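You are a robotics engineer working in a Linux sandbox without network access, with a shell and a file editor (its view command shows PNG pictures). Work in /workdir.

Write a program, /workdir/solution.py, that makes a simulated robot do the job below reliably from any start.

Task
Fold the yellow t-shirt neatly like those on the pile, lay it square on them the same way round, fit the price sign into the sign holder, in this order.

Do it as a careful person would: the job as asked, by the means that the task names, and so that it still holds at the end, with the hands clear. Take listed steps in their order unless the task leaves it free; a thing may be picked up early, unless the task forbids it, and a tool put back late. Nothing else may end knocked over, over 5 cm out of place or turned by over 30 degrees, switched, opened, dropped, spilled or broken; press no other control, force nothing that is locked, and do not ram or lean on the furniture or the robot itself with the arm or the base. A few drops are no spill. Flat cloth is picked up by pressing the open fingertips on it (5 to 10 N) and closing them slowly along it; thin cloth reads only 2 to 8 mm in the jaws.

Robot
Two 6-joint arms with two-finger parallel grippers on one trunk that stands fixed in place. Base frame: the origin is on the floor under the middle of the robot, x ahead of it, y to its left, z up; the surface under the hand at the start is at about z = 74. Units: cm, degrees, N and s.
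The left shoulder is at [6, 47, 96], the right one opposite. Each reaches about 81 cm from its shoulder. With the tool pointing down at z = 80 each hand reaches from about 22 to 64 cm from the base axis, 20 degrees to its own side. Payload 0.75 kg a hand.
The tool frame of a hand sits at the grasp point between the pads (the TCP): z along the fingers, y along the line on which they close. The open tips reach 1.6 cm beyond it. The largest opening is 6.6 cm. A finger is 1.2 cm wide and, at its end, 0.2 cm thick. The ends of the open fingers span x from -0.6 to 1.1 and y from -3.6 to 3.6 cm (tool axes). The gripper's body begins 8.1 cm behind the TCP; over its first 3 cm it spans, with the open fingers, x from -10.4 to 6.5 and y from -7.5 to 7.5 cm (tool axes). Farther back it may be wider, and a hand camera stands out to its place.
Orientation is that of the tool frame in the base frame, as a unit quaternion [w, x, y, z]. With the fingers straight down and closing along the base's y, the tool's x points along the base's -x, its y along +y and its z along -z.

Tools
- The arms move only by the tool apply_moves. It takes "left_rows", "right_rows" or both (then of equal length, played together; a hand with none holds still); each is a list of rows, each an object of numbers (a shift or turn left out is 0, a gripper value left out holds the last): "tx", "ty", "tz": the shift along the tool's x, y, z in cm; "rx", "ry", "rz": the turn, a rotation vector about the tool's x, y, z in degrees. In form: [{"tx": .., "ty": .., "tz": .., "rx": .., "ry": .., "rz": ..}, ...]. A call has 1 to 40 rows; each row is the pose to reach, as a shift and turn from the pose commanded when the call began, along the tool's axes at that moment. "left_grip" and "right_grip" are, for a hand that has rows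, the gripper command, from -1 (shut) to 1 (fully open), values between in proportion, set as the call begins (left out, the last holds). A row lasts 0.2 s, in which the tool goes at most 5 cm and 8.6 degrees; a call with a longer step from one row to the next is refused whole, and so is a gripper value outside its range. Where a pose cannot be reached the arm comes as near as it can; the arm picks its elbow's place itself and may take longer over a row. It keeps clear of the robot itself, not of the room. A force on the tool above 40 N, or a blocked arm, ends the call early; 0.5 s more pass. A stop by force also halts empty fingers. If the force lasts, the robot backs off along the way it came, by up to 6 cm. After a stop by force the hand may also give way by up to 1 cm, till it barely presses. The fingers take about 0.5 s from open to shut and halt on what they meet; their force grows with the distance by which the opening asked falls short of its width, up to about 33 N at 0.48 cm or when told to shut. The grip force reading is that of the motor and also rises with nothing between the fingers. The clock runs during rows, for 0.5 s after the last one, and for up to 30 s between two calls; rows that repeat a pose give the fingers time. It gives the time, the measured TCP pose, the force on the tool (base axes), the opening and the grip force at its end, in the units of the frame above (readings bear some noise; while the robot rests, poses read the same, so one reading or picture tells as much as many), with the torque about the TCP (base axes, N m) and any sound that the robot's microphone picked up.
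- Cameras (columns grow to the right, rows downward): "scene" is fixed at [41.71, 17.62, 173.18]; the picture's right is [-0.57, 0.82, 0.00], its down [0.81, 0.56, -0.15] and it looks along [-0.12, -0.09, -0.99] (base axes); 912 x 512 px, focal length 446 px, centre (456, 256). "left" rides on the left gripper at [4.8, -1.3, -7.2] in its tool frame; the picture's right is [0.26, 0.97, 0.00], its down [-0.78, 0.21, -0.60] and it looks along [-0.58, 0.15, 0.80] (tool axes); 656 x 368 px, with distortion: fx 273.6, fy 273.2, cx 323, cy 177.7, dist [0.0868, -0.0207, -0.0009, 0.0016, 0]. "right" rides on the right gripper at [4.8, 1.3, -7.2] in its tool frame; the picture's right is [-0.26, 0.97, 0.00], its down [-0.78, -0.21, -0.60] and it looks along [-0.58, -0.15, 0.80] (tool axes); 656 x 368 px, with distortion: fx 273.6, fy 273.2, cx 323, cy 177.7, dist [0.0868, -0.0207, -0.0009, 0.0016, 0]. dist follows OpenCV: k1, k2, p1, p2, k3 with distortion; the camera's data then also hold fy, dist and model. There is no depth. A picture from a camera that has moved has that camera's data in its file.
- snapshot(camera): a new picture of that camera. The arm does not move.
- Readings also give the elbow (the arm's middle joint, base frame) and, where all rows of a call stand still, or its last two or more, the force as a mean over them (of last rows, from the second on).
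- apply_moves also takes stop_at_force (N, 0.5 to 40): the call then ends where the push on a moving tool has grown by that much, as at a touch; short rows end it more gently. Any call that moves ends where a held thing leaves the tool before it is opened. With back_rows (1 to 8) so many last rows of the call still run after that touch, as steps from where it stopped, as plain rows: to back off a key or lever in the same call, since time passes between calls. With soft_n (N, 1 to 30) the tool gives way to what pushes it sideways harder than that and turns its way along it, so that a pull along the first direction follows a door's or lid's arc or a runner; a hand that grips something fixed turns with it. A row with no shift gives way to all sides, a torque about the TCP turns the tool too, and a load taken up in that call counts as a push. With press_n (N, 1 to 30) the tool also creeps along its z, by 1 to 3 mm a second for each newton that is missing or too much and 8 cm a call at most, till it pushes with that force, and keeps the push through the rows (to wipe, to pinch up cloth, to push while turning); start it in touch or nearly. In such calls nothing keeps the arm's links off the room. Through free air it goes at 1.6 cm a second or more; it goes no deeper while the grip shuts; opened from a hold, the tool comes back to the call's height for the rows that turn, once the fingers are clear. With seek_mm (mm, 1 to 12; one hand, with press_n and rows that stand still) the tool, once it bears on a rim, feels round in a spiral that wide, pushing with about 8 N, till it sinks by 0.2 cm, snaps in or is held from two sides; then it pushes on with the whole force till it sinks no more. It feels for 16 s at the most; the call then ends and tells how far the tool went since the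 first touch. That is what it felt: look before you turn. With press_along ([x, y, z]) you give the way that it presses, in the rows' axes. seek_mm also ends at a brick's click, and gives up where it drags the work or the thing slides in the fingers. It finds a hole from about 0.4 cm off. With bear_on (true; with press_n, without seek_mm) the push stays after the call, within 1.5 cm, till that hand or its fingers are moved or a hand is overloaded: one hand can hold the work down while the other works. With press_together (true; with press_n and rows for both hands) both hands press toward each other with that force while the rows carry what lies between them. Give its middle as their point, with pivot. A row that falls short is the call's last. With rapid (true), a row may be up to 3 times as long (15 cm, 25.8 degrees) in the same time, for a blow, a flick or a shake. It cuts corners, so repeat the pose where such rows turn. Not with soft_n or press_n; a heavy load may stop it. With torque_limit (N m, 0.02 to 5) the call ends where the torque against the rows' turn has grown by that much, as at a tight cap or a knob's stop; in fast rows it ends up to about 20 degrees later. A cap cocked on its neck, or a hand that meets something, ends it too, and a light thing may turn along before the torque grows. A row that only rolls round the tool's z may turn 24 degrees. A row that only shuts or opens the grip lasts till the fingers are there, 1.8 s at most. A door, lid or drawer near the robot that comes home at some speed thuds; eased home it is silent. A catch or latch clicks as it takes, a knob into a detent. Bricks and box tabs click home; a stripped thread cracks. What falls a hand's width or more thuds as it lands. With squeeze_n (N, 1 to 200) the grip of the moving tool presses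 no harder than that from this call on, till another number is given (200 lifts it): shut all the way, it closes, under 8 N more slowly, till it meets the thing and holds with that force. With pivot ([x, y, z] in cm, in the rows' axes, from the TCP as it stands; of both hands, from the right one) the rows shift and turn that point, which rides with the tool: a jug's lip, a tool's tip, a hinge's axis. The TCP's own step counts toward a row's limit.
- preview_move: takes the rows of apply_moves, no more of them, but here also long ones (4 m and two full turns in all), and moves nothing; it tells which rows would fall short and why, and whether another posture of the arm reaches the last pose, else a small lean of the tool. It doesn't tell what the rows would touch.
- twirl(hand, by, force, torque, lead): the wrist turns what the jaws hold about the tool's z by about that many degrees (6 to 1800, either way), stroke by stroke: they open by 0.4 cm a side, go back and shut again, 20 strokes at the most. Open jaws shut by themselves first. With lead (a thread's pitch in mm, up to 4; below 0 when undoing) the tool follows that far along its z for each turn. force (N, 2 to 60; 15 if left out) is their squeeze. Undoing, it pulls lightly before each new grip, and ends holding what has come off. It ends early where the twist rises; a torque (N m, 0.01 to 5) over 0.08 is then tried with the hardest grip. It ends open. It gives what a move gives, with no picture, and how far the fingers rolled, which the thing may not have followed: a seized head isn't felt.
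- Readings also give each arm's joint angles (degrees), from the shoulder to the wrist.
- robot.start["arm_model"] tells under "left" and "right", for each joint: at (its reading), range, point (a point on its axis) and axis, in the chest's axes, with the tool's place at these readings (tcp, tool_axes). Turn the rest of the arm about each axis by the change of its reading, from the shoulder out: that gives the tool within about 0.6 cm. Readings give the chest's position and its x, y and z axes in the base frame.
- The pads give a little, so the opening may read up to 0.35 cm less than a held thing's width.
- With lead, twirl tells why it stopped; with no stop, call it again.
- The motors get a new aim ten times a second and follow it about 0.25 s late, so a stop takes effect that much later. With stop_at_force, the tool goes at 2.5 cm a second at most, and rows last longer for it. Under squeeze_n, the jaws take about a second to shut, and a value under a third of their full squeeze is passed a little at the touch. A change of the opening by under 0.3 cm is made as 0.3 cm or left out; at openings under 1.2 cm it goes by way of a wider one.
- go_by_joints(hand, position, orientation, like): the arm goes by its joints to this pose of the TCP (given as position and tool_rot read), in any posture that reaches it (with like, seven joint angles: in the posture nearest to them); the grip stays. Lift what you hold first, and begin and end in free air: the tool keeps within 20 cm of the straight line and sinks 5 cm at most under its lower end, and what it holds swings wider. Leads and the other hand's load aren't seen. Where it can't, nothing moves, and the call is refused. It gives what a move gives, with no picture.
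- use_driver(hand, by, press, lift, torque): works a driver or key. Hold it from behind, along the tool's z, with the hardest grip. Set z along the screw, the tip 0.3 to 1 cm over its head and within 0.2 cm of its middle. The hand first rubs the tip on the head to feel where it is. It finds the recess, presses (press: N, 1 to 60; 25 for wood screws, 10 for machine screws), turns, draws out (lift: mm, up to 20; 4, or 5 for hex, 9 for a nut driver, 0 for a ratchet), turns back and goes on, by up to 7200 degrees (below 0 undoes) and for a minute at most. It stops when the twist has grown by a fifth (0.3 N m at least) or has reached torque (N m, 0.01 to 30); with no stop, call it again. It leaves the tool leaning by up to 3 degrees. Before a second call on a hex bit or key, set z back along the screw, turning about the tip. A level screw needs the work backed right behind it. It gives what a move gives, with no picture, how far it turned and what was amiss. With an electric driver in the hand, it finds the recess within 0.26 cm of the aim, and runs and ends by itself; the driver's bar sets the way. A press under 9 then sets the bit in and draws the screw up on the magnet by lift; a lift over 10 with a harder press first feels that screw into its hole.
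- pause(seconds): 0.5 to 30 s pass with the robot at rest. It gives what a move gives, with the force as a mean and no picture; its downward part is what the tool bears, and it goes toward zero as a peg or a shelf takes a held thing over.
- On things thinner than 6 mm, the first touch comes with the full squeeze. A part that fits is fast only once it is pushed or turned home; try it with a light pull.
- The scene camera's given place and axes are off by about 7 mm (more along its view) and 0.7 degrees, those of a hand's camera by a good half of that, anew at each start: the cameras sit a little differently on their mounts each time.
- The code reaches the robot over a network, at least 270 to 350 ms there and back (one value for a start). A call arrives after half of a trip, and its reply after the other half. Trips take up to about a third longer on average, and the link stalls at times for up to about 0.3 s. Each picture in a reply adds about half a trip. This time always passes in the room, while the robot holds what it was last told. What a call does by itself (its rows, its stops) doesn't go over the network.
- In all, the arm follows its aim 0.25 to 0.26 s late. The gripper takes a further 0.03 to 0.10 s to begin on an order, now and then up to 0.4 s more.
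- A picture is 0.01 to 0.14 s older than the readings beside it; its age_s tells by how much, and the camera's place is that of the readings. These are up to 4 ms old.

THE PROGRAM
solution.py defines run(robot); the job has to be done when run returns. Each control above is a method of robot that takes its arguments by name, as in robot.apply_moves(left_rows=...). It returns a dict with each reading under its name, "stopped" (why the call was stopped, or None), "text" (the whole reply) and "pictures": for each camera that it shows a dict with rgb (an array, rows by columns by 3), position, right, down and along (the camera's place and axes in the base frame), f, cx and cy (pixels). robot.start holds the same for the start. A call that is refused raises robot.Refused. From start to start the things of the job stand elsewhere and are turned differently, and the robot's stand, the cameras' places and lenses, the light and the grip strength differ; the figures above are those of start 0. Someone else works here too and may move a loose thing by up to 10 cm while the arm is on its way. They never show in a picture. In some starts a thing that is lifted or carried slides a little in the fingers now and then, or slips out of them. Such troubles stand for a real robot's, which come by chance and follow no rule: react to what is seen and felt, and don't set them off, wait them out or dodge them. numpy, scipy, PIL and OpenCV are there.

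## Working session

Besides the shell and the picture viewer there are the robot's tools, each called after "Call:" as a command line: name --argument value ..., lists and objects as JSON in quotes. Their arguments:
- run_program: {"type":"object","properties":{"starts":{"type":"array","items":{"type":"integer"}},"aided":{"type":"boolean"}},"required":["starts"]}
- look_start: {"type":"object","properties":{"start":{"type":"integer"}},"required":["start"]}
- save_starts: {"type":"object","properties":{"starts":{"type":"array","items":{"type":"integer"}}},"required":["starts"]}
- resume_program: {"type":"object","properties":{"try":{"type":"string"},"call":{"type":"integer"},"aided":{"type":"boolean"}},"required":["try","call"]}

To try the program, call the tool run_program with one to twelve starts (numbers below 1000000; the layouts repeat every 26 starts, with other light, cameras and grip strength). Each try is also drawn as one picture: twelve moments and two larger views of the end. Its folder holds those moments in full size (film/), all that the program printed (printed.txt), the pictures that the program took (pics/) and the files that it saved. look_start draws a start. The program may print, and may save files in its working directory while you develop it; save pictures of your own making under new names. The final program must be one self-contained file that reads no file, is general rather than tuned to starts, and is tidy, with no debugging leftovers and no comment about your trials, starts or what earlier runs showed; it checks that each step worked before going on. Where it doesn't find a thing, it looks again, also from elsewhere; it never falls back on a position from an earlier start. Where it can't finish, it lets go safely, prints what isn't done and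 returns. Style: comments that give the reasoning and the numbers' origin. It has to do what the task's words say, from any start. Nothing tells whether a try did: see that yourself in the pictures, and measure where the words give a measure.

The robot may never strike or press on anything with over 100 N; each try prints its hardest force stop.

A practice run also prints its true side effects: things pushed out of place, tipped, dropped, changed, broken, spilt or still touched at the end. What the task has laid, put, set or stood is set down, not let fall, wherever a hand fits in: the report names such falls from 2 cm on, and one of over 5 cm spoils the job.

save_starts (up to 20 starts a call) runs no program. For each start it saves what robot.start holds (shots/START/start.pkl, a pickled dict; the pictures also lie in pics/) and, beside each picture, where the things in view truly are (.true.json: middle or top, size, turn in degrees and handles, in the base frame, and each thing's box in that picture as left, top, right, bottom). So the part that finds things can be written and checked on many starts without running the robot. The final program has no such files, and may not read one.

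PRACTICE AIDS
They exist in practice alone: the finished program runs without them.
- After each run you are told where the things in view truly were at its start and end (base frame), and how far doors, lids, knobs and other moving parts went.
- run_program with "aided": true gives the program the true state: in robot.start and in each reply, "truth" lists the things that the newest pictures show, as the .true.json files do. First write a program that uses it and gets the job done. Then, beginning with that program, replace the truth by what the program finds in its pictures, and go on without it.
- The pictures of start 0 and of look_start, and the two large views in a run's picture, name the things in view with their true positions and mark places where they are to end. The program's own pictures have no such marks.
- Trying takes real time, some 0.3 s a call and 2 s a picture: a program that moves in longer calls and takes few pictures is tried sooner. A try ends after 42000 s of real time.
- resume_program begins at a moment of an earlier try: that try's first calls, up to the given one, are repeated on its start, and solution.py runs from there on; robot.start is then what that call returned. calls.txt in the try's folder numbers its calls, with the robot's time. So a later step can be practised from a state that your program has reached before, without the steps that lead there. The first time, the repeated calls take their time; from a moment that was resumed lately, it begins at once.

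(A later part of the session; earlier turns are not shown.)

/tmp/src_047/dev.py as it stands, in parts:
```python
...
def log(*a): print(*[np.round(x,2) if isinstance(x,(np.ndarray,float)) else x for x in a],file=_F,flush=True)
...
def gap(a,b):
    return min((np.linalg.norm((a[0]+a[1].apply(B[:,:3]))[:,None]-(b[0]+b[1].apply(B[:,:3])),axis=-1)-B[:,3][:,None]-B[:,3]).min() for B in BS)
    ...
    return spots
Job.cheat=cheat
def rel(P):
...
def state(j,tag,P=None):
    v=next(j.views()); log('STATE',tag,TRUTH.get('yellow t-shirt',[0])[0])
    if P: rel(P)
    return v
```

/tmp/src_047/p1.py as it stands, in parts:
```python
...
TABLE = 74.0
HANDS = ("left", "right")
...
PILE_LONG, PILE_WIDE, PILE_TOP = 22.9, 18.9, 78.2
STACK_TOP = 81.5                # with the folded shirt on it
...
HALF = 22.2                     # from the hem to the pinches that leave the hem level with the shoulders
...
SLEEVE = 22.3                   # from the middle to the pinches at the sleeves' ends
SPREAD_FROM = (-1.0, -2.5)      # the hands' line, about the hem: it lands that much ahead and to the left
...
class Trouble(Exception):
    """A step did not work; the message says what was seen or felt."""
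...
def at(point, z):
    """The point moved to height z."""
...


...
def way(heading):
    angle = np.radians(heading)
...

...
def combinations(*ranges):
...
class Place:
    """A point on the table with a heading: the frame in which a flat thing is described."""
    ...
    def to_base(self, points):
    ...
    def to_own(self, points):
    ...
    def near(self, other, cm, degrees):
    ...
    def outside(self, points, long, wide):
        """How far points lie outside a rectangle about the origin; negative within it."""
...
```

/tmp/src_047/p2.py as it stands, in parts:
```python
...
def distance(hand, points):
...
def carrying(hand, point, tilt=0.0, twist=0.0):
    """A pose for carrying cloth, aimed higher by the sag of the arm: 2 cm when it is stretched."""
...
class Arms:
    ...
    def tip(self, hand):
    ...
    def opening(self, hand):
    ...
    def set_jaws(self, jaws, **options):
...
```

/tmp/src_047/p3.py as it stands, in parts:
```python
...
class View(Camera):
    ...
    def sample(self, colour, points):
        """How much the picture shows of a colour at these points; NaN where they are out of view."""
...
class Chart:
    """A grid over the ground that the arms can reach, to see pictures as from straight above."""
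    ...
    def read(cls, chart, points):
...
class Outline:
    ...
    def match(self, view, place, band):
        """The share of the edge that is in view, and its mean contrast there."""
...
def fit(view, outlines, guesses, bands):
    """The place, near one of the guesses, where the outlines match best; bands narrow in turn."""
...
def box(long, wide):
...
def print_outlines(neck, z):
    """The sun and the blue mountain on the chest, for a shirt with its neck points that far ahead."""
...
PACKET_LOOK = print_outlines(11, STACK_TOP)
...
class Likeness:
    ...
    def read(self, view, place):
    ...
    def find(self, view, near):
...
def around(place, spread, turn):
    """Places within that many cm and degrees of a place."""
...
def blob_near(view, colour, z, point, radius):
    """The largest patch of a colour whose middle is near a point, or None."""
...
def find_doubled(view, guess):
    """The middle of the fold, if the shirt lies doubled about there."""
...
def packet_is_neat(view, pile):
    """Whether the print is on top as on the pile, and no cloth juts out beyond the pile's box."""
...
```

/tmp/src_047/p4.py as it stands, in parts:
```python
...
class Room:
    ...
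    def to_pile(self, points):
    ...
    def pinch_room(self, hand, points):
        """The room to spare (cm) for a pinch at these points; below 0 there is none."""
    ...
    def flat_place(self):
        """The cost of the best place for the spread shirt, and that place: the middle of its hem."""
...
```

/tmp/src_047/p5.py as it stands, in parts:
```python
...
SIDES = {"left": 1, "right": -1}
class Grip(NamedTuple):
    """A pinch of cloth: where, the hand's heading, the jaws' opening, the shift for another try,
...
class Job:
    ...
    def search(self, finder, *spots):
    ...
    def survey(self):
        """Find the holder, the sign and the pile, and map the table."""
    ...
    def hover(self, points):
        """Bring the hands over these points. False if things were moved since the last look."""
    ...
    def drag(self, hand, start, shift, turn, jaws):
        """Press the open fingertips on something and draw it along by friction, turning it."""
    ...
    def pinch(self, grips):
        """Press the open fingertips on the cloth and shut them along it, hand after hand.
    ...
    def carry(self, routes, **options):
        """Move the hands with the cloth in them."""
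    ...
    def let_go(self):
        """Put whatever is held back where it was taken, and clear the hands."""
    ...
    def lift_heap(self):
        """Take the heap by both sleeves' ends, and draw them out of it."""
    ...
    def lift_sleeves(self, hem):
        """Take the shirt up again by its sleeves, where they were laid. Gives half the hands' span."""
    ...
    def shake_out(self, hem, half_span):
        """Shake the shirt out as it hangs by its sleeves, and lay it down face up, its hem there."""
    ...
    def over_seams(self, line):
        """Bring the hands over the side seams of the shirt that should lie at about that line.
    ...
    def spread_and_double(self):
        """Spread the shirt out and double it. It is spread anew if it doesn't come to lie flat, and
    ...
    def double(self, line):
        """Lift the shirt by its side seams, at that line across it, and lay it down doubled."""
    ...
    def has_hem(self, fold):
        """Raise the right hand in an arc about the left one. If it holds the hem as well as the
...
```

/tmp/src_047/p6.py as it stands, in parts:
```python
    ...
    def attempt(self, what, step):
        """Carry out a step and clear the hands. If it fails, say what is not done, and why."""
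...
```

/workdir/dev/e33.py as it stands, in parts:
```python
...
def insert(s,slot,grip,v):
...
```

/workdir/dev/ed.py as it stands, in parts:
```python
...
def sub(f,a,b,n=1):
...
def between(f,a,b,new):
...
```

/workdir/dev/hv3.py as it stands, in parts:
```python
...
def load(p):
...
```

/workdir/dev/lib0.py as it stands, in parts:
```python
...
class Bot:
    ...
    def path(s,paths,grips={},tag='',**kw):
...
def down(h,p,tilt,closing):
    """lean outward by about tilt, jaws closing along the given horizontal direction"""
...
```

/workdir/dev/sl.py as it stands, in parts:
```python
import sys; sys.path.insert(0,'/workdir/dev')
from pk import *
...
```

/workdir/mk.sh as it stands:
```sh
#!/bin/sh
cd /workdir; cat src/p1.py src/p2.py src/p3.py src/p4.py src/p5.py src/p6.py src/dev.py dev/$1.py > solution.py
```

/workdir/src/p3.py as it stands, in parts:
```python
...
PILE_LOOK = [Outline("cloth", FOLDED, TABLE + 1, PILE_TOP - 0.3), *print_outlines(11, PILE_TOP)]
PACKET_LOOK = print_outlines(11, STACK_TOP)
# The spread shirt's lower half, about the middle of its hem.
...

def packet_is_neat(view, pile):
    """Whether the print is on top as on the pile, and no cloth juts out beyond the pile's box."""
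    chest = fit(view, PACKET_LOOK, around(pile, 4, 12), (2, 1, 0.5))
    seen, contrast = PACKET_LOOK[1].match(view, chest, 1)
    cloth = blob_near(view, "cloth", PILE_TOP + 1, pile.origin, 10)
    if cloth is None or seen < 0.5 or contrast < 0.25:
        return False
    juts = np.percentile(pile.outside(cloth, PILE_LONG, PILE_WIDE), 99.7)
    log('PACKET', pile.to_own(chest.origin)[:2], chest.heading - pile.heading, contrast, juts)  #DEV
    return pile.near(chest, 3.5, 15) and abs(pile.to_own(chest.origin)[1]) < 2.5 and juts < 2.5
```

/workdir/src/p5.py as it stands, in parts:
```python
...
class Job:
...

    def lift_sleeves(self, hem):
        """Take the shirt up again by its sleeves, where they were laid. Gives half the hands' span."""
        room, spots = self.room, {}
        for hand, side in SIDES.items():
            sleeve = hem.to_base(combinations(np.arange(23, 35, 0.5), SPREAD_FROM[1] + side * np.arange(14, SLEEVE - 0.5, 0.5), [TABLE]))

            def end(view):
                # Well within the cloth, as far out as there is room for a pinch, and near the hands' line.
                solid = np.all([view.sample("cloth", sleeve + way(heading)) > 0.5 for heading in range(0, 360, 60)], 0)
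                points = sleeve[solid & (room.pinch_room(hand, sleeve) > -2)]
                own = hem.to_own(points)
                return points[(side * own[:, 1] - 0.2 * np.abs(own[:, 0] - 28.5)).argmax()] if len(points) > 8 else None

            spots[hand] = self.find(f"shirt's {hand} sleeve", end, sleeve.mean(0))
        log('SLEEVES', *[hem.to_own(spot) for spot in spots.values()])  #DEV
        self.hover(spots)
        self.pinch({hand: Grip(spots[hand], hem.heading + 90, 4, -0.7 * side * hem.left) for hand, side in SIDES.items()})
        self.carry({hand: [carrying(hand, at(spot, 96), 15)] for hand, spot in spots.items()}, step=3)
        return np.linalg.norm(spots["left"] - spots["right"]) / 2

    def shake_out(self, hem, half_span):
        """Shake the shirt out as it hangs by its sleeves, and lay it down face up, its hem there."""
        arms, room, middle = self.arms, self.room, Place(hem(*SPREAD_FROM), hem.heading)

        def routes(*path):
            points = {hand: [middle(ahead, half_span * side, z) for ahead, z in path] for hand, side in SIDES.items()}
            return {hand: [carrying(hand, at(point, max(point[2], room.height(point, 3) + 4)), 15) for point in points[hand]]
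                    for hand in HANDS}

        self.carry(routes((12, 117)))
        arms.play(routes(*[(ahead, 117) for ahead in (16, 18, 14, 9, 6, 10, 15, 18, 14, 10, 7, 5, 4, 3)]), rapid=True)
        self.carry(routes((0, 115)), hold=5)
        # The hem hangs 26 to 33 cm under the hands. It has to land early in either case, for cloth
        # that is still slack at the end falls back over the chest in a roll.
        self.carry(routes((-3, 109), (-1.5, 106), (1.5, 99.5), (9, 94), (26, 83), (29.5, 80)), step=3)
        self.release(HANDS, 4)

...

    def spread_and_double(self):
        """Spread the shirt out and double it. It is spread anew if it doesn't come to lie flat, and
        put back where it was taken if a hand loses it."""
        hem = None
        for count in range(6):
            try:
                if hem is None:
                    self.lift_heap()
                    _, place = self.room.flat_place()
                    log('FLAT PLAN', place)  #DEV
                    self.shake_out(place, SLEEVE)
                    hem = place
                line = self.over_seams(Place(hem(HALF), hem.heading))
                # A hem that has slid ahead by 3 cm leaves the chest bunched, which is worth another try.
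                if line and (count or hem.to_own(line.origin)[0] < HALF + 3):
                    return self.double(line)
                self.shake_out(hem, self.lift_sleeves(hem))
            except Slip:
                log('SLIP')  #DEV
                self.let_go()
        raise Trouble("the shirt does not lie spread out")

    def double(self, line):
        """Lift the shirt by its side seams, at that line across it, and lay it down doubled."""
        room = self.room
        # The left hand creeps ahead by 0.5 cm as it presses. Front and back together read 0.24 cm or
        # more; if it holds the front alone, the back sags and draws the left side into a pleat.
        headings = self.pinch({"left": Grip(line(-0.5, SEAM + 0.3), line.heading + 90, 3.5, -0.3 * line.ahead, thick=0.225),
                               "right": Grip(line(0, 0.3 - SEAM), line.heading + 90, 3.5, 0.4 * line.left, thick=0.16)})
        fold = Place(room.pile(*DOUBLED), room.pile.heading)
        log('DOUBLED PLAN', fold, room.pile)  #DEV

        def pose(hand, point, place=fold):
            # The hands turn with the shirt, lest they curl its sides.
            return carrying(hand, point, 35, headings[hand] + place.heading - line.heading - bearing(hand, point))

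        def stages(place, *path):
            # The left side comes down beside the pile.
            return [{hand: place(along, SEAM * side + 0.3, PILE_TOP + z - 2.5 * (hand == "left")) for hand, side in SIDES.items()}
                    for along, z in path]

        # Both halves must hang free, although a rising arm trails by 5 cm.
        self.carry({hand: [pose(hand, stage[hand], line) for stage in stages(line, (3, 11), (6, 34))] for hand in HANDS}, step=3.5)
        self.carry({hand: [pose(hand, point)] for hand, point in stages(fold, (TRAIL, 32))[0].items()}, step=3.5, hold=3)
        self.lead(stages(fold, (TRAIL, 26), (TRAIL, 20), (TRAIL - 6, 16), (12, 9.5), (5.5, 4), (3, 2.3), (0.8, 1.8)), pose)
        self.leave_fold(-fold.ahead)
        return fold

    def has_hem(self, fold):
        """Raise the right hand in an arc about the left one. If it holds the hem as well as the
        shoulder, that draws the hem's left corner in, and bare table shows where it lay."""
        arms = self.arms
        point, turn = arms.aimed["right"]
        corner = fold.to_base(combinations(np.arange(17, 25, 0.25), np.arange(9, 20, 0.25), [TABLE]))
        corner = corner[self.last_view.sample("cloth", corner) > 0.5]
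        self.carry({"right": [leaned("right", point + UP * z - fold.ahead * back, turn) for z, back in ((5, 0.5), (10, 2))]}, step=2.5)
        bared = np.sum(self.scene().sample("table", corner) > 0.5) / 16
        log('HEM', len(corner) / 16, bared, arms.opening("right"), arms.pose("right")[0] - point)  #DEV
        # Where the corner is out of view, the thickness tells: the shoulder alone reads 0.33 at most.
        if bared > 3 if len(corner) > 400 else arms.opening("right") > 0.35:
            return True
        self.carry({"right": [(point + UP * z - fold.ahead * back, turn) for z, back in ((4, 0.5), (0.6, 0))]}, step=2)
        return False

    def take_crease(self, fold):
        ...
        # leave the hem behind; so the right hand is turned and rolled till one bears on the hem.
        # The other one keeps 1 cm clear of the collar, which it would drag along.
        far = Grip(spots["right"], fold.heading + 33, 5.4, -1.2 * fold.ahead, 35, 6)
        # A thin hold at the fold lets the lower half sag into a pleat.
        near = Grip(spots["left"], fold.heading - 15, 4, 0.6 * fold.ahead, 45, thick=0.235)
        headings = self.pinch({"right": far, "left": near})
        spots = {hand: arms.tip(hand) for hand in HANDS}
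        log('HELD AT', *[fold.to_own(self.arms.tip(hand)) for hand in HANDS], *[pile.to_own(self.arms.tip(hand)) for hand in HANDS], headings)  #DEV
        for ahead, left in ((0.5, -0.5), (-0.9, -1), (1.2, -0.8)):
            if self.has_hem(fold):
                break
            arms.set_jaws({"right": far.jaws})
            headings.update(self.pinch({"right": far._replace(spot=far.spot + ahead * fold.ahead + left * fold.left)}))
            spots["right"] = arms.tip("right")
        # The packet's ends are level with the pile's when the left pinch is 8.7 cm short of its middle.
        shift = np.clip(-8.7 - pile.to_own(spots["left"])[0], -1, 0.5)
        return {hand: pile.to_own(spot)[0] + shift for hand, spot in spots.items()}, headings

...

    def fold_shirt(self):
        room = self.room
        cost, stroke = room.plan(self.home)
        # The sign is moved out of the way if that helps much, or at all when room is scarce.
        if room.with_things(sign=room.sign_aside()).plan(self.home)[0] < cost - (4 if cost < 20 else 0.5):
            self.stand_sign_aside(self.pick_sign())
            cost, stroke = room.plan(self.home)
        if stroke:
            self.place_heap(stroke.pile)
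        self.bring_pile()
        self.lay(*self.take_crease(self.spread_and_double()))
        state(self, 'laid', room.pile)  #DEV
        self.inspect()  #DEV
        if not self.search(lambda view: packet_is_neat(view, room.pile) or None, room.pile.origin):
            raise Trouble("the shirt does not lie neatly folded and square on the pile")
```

View /workdir/view/a.jpg

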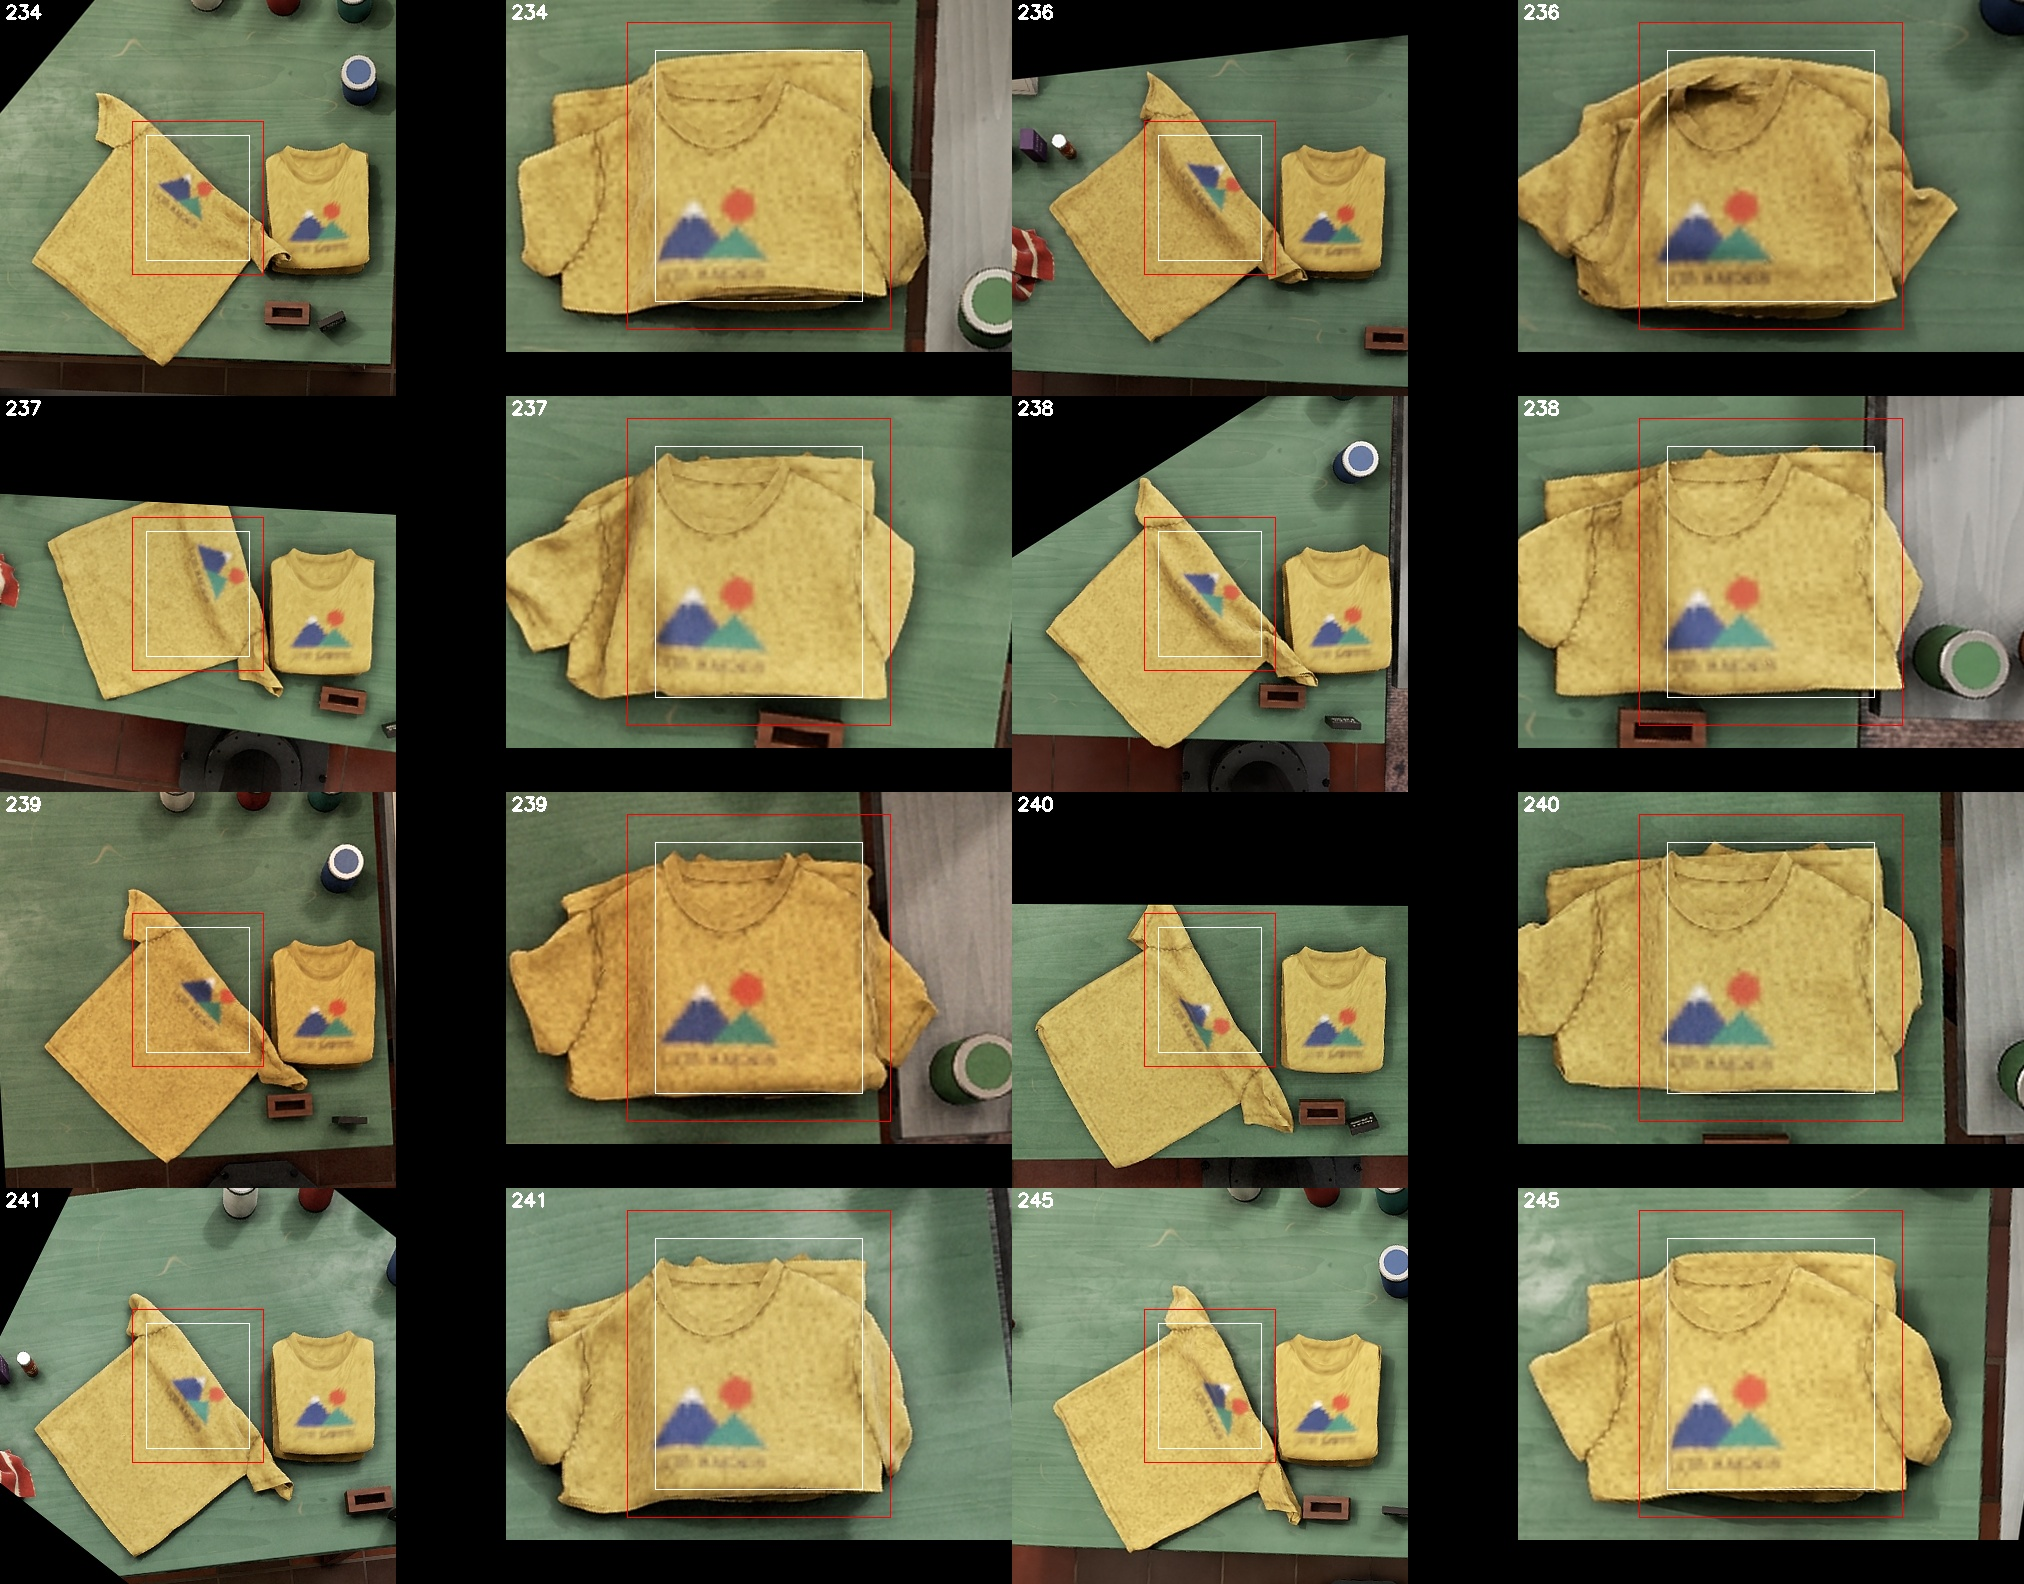

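```bash
cd /workdir; cat > /tmp/ed48.py <<'E'
import sys; sys.path.insert(0,'/workdir/dev')
from ed import *
between('p5','    def lift_sleeves(self, hem):','    def shake_out(','''    def find_sleeves(self, chest):
        """Where to pinch the sleeves that lie to both sides of that place; None if one offers no hold."""
        room, spots = self.room, {}
        for hand, side in SIDES.items():
            sleeve = chest.to_base(combinations(np.arange(-5.5, 6.5, 0.5), side * np.arange(14, SLEEVE - 0.5, 0.5), [TABLE + 0.7]))
            # The pile has the same colour as the sleeve, so the pinch keeps off it.
            free = (room.pinch_room(hand, sleeve) > -2) & (room.to_pile(sleeve) > 2) & ~Chart.read(room.off_table, sleeve + 2 * side * chest.left)

            def end(view):
                # Well within the cloth, as far out as can be, and near the line through the chest.
                points = sleeve[free & np.all([view.sample("cloth", sleeve + way(heading)) > 0.5 for heading in range(0, 360, 60)], 0)]
                own = chest.to_own(points)
                return points[(side * own[:, 1] - 0.3 * np.abs(own[:, 0])).argmax()] if len(points) > 8 else None

            spots[hand] = self.search(end, sleeve.mean(0)) if free.sum() > 8 else None
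            log('SLEEVE', hand, free.sum(), None if spots[hand] is None else chest.to_own(spots[hand]))  #DEV
            if spots[hand] is None:
                return None
        return spots

    def spread_again(self, hem, chest):
        """Take the shirt up by its sleeves, which lie to both sides of that place, and spread it
        anew. False if they offer no hold."""
        spots = self.find_sleeves(chest)
        if spots is None or not self.hover(spots):
            return False
        self.pinch({hand: Grip(spots[hand], chest.heading + 90, 4, -0.5 * side * chest.left) for hand, side in SIDES.items()})
        # Cloth that lies across the pile takes 4 cm more for the way up and down.
        slack = 2 * (self.room.to_pile(chest.origin) < 0)
        self.carry({hand: [carrying(hand, at(spots[hand] + out * side * chest.left, z), 15) for out, z in ((0, 84), (slack, 96), (slack, 112))]
                    for hand, side in SIDES.items()}, step=3)
        left, right = (chest.to_own(spots[hand])[1] for hand in HANDS)
        self.shake_out(Place(hem(0, (left + right) / 2), hem.heading), (left - right) / 2 + slack)
        return True

''')
between('p5','    def spread_and_double(self):','    def double(self, line):','''    def spread_and_double(self):
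        """Spread the shirt out and double it. It is spread anew if it doesn't come to lie flat or
        is doubled awry, and put back where it was taken if a hand loses it."""
        hem = None
        for count in range(6):
            try:
                if hem is None:
                    self.lift_heap()
                    _, place = self.room.flat_place()
                    log('FLAT PLAN', place)  #DEV
                    self.shake_out(place, SLEEVE)
                    hem = place
                line = self.over_seams(Place(hem(HALF), hem.heading))
                # A hem that has slid ahead by 3 cm leaves the chest bunched, which is worth another try.
                bunched = line and not count and hem.to_own(line.origin)[0] > HALF + 3
                bunched = bunched or self.force('flat', count)  #DEV
                if (bunched or not line) and self.spread_again(hem, Place(hem(28.5, SPREAD_FROM[1]), hem.heading)) or not line:
                    continue
                fold = self.double(line)
                if count > 1 or self.lies_true(fold) or not self.spread_again(hem, Place(fold(11.5), fold.heading)):
                    return fold
            except Slip:
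                log('SLIP')  #DEV
                self.let_go()
        raise Trouble("the shirt does not lie spread out")

    def lies_true(self, fold):
        """Whether the print is where it belongs for that fold. If it is over 2 cm short of there,
        the hem juts out beyond the collar; if it is askew, there is a pleat."""
        seen = self.search(lambda view: find_doubled(view, fold), fold(11))
        if self.force('doubled', 0):  #DEV
            return False  #DEV
        return bool(seen) and fold.to_own(seen.origin)[0] > -2 and fold.gap(seen)[1] < 5

''')
sub('p5','''        # Where the corner is out of view, the thickness tells: the shoulder alone reads 0.33 at most.
        if bared > 3 if len(corner) > 400 else arms.opening("right") > 0.35:
''','''        # The corner may be out of view, but the thickness tells too: the shoulder alone reads 0.33 at most.
        if bared > 1.2 or arms.opening("right") > 0.335:
''')
between('p5','        for ahead, left in ((0.5, -0.5), (-0.9, -1), (1.2, -0.8)):','        # The packet\'s ends are level','''        # Each new pinch gathers more cloth and takes the collar off the middle, so there is just one.
        if not self.has_hem(fold):
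            arms.set_jaws({"right": far.jaws})
            headings.update(self.pinch({"right": far._replace(spot=far.spot + 0.5 * fold.ahead - 0.3 * fold.left)}))
            spots["right"] = arms.tip("right")
''')
between('p3','def packet_is_neat(view, pile):',None,'''def find_packet(view, pile):
    """The place of the folded shirt on the pile, as told by its print; None if that isn't on top."""
    packet = fit(view, PACKET_LOOK, around(pile, 4, 18), (2, 1, 0.5))
    seen, contrast = PACKET_LOOK[1].match(view, packet, 1)
    log('PACKET', pile.to_own(packet.origin)[:2], packet.heading - pile.heading, contrast)  #DEV
    return packet if seen > 0.5 and contrast > 0.25 else None


def jutting(view, pile):
    """How far cloth juts out beyond the pile's box."""
    cloth = blob_near(view, "cloth", PILE_TOP + 1, pile.origin, 10)
    return np.inf if cloth is None else np.percentile(pile.outside(cloth, PILE_LONG, PILE_WIDE), 99.7)
''')
sub('p3','PACKET_LOOK = print_outlines(11, STACK_TOP)','PACKET_LOOK = print_outlines(10.5, STACK_TOP)')
sub('p5','''    def fold_shirt(self):''','''    def slide_packet(self, packet, goal):
        hand = min(HANDS, key=lambda hand: distance(hand, packet.origin))
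        self.drag(hand, packet(0, 0, STACK_TOP - 0.7), goal.origin - packet.origin, goal.heading - packet.heading, 6.6)

    def square_packet(self):
        """See that the folded shirt lies square on the pile. If need be, slide it there by its top."""
        pile = self.room.pile
        for count in range(3):
            packet = self.find("folded shirt's print", lambda view: find_packet(view, pile), pile.origin)
            if pile.near(packet, 1.5, 6) or count == 2:
                break
            self.slide_packet(packet, pile)
            state(self, 'squared', pile)  #DEV
        if not pile.near(packet, 2.5, 10) or jutting(self.last_view, pile) > 2.5:
            raise Trouble("the shirt does not lie neatly folded and square on the pile")

    def fold_shirt(self):''')
between('p5','        if not self.search(lambda view: packet_is_neat',None,'        self.square_packet()\n')
E
python3 /tmp/ed48.py; sed -i 's/^Job.cheat=cheat/Job.cheat=cheat\nJob.force=lambda s,what,count:False/' src/dev.py; grep -n "start" dev/e30.py | head; cat dev/e29.py
```

```text
Job.peek=lambda s:None
Job.inspect=lambda s:None
Job.redo=0
def finish(s,spots,headings):
    P=s.room.pile
    log('TWISTS',*[round(headings[h]-bearing(h,spots[h])) for h in HANDS])
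    for k,(l,r) in enumerate([(-45,-5),(-25,-5),(-45,15)]):
        s.lay(spots,headings,{'left':l,'right':r})
        s.scene(); log('HELD%d'%k); rel(P)
    s.leave_fold(-P.left)
Job.finish=finish
def main(robot):
    job=Job(robot); job.survey(); job.redo=int(job.room.holder.origin[0]<36)
    job.attempt('fold',job.fold_shirt)
    if job.room.holder.origin[0]>42:
        job.attempt('push',job.push_pile); job.attempt('sign',job.fit_sign); job.attempt('return',job.return_pile)
```

```bash
cd /workdir; cat > dev/e34.py <<'E'

Job.inspect=lambda s:None
Job.peek=lambda s:None
Job.forced=False
def force(s,what,count):
    if s.forced or (what=='flat')!=(s.room.holder.origin[0]<36): return False
    s.forced=True; log('FORCED',what); return True
Job.force=force
def main(robot):
    job=Job(robot); job.survey()
    job.attempt('fold',job.fold_shirt)
    P=job.room.pile; k=job.search(lambda v:find_packet(v,P))
    if k:
        d=(1.8,-1.2,-9) if int(P.origin[0]*10)%2 else (-1.3,1.5,8)
        log('SPOIL',d); job.slide_packet(k,Place(k(d[0],d[1]),k.heading+d[2])); state(job,'spoilt',P)
        job.attempt('square',job.square_packet); state(job,'last',P)
E
./mk.sh e34; rm -f /tmp/mock/log.txt; python3 dev/mock.py 19; grep -E '^(FORCED|SLEEVE|PACKET|SPOIL|TROUBLE|Trace)' /tmp/mock/log.txt; tail -3 /tmp/mock/log.txt | cut -c1-200
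python3 - <<'E'
import json,glob
for n in range(26):
    for m in (n,n+26):
        try: T=json.load(open(f'/workdir/shots/{m}/pics/000_scene.true.json'))['things']
        except: continue
        h=[t for t in T if 'holder' in t['name']]
        if h: print(n,h[0].get('centre') or h[0].get('top'),end='; '); break
E
```

```text
Not done: fold; the shirt does not lie neatly folded and square on the pile.
Not done: square; the shirt does not lie neatly folded and square on the pile.
19 ok 365.7 ['GAP 169 0.8 4 7']
FORCED doubled
SLEEVE left 384 [-0.  21.5 74.7]
SLEEVE right 336 [  1.5 -19.5  74.7]
PACKET [ 0.18 -3.  ] 47.23 0.49395278
PACKET [ 0.18 -3.  ] 47.23 0.49395278
PACKET [ 0.18 -3.  ] 47.23 0.49395278
TROUBLE the shirt does not lie neatly folded and square on the pile
PACKET [ 0.18 -3.  ] 47.23 0.49395278
SPOIL (1.8, -1.2, -9)
PACKET [ 0.18 -3.  ] 47.23 0.49395278
PACKET [ 0.18 -3.  ] 47.23 0.49395278
PACKET [ 0.18 -3.  ] 47.23 0.49395278
TROUBLE the shirt does not lie neatly folded and square on the pile
  snap 238 scene ('own', [[52.3, 16.2, 74.2], [59.3, 17.6, 74.2], [64.7, 6.5, 74.1], [55.3, 24.9, 74.1]], [68.1, 14.2, 74.5], 84.4) ([57.4, -16.0], 7.0) ([57.5, -15.3], 4.0)
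STATE last {'name': 'yellow t-shirt', 'centre': [60.5, 17.1, 77.2], 'corners': [[65.3, 5.3, 74.6], [66.9, 22.3, 79.8], [53.6, 27.1, 74.4], [51.3, 14.9, 75.3]], 'top_z': 84.4, 'own_corners': [[52.3, 16
   REL [-0.3, 23.0, 6.8, 23.4, 10.7, 11.7, 3.8, 31.2, 15.1, 18.9] [11.2, 10.5, 15.0, 27.1, 2.4, 33.6, -1.5, 21.8] 84.4
0 [33.5, 1.0, 74.6]; 1 [38.5, -4.0, 74.6]; 2 [33.5, -19.0, 74.6]; 3 [38.5, -14.0, 74.6]; 4 [38.5, 6.0, 74.6]; 5 [38.5, 1.0, 74.6]; 6 [38.5, -4.0, 74.6]; 7 [38.5, -14.0, 74.6]; 8 [33.5, -14.0, 74.6]; 9 [38.5, -4.0, 74.6]; 10 [38.5, -4.0, 74.6]; 11 [38.5, -4.0, 74.6]; 12 [33.5, -9.0, 74.6]; 13 [38.5, -4.0, 74.6]; 14 [38.5, -4.0, 74.6]; 15 [38.5, 1.0, 74.6]; 16 [33.5, 1.0, 74.6]; 17 [43.5, -4.0, 74.6]; 18 [43.5, 1.0, 74.6]; 19 [38.5, -14.0, 74.6]; 20 [33.5, -9.0, 74.6]; 21 [38.5, -4.0, 74.6]; 22 [38.5, -4.0, 74.6]; 23 [43.5, -9.0, 74.6]; 24 [33.5, 1.0, 74.6]; 25 [43.5, -4.0, 74.6]; 
```

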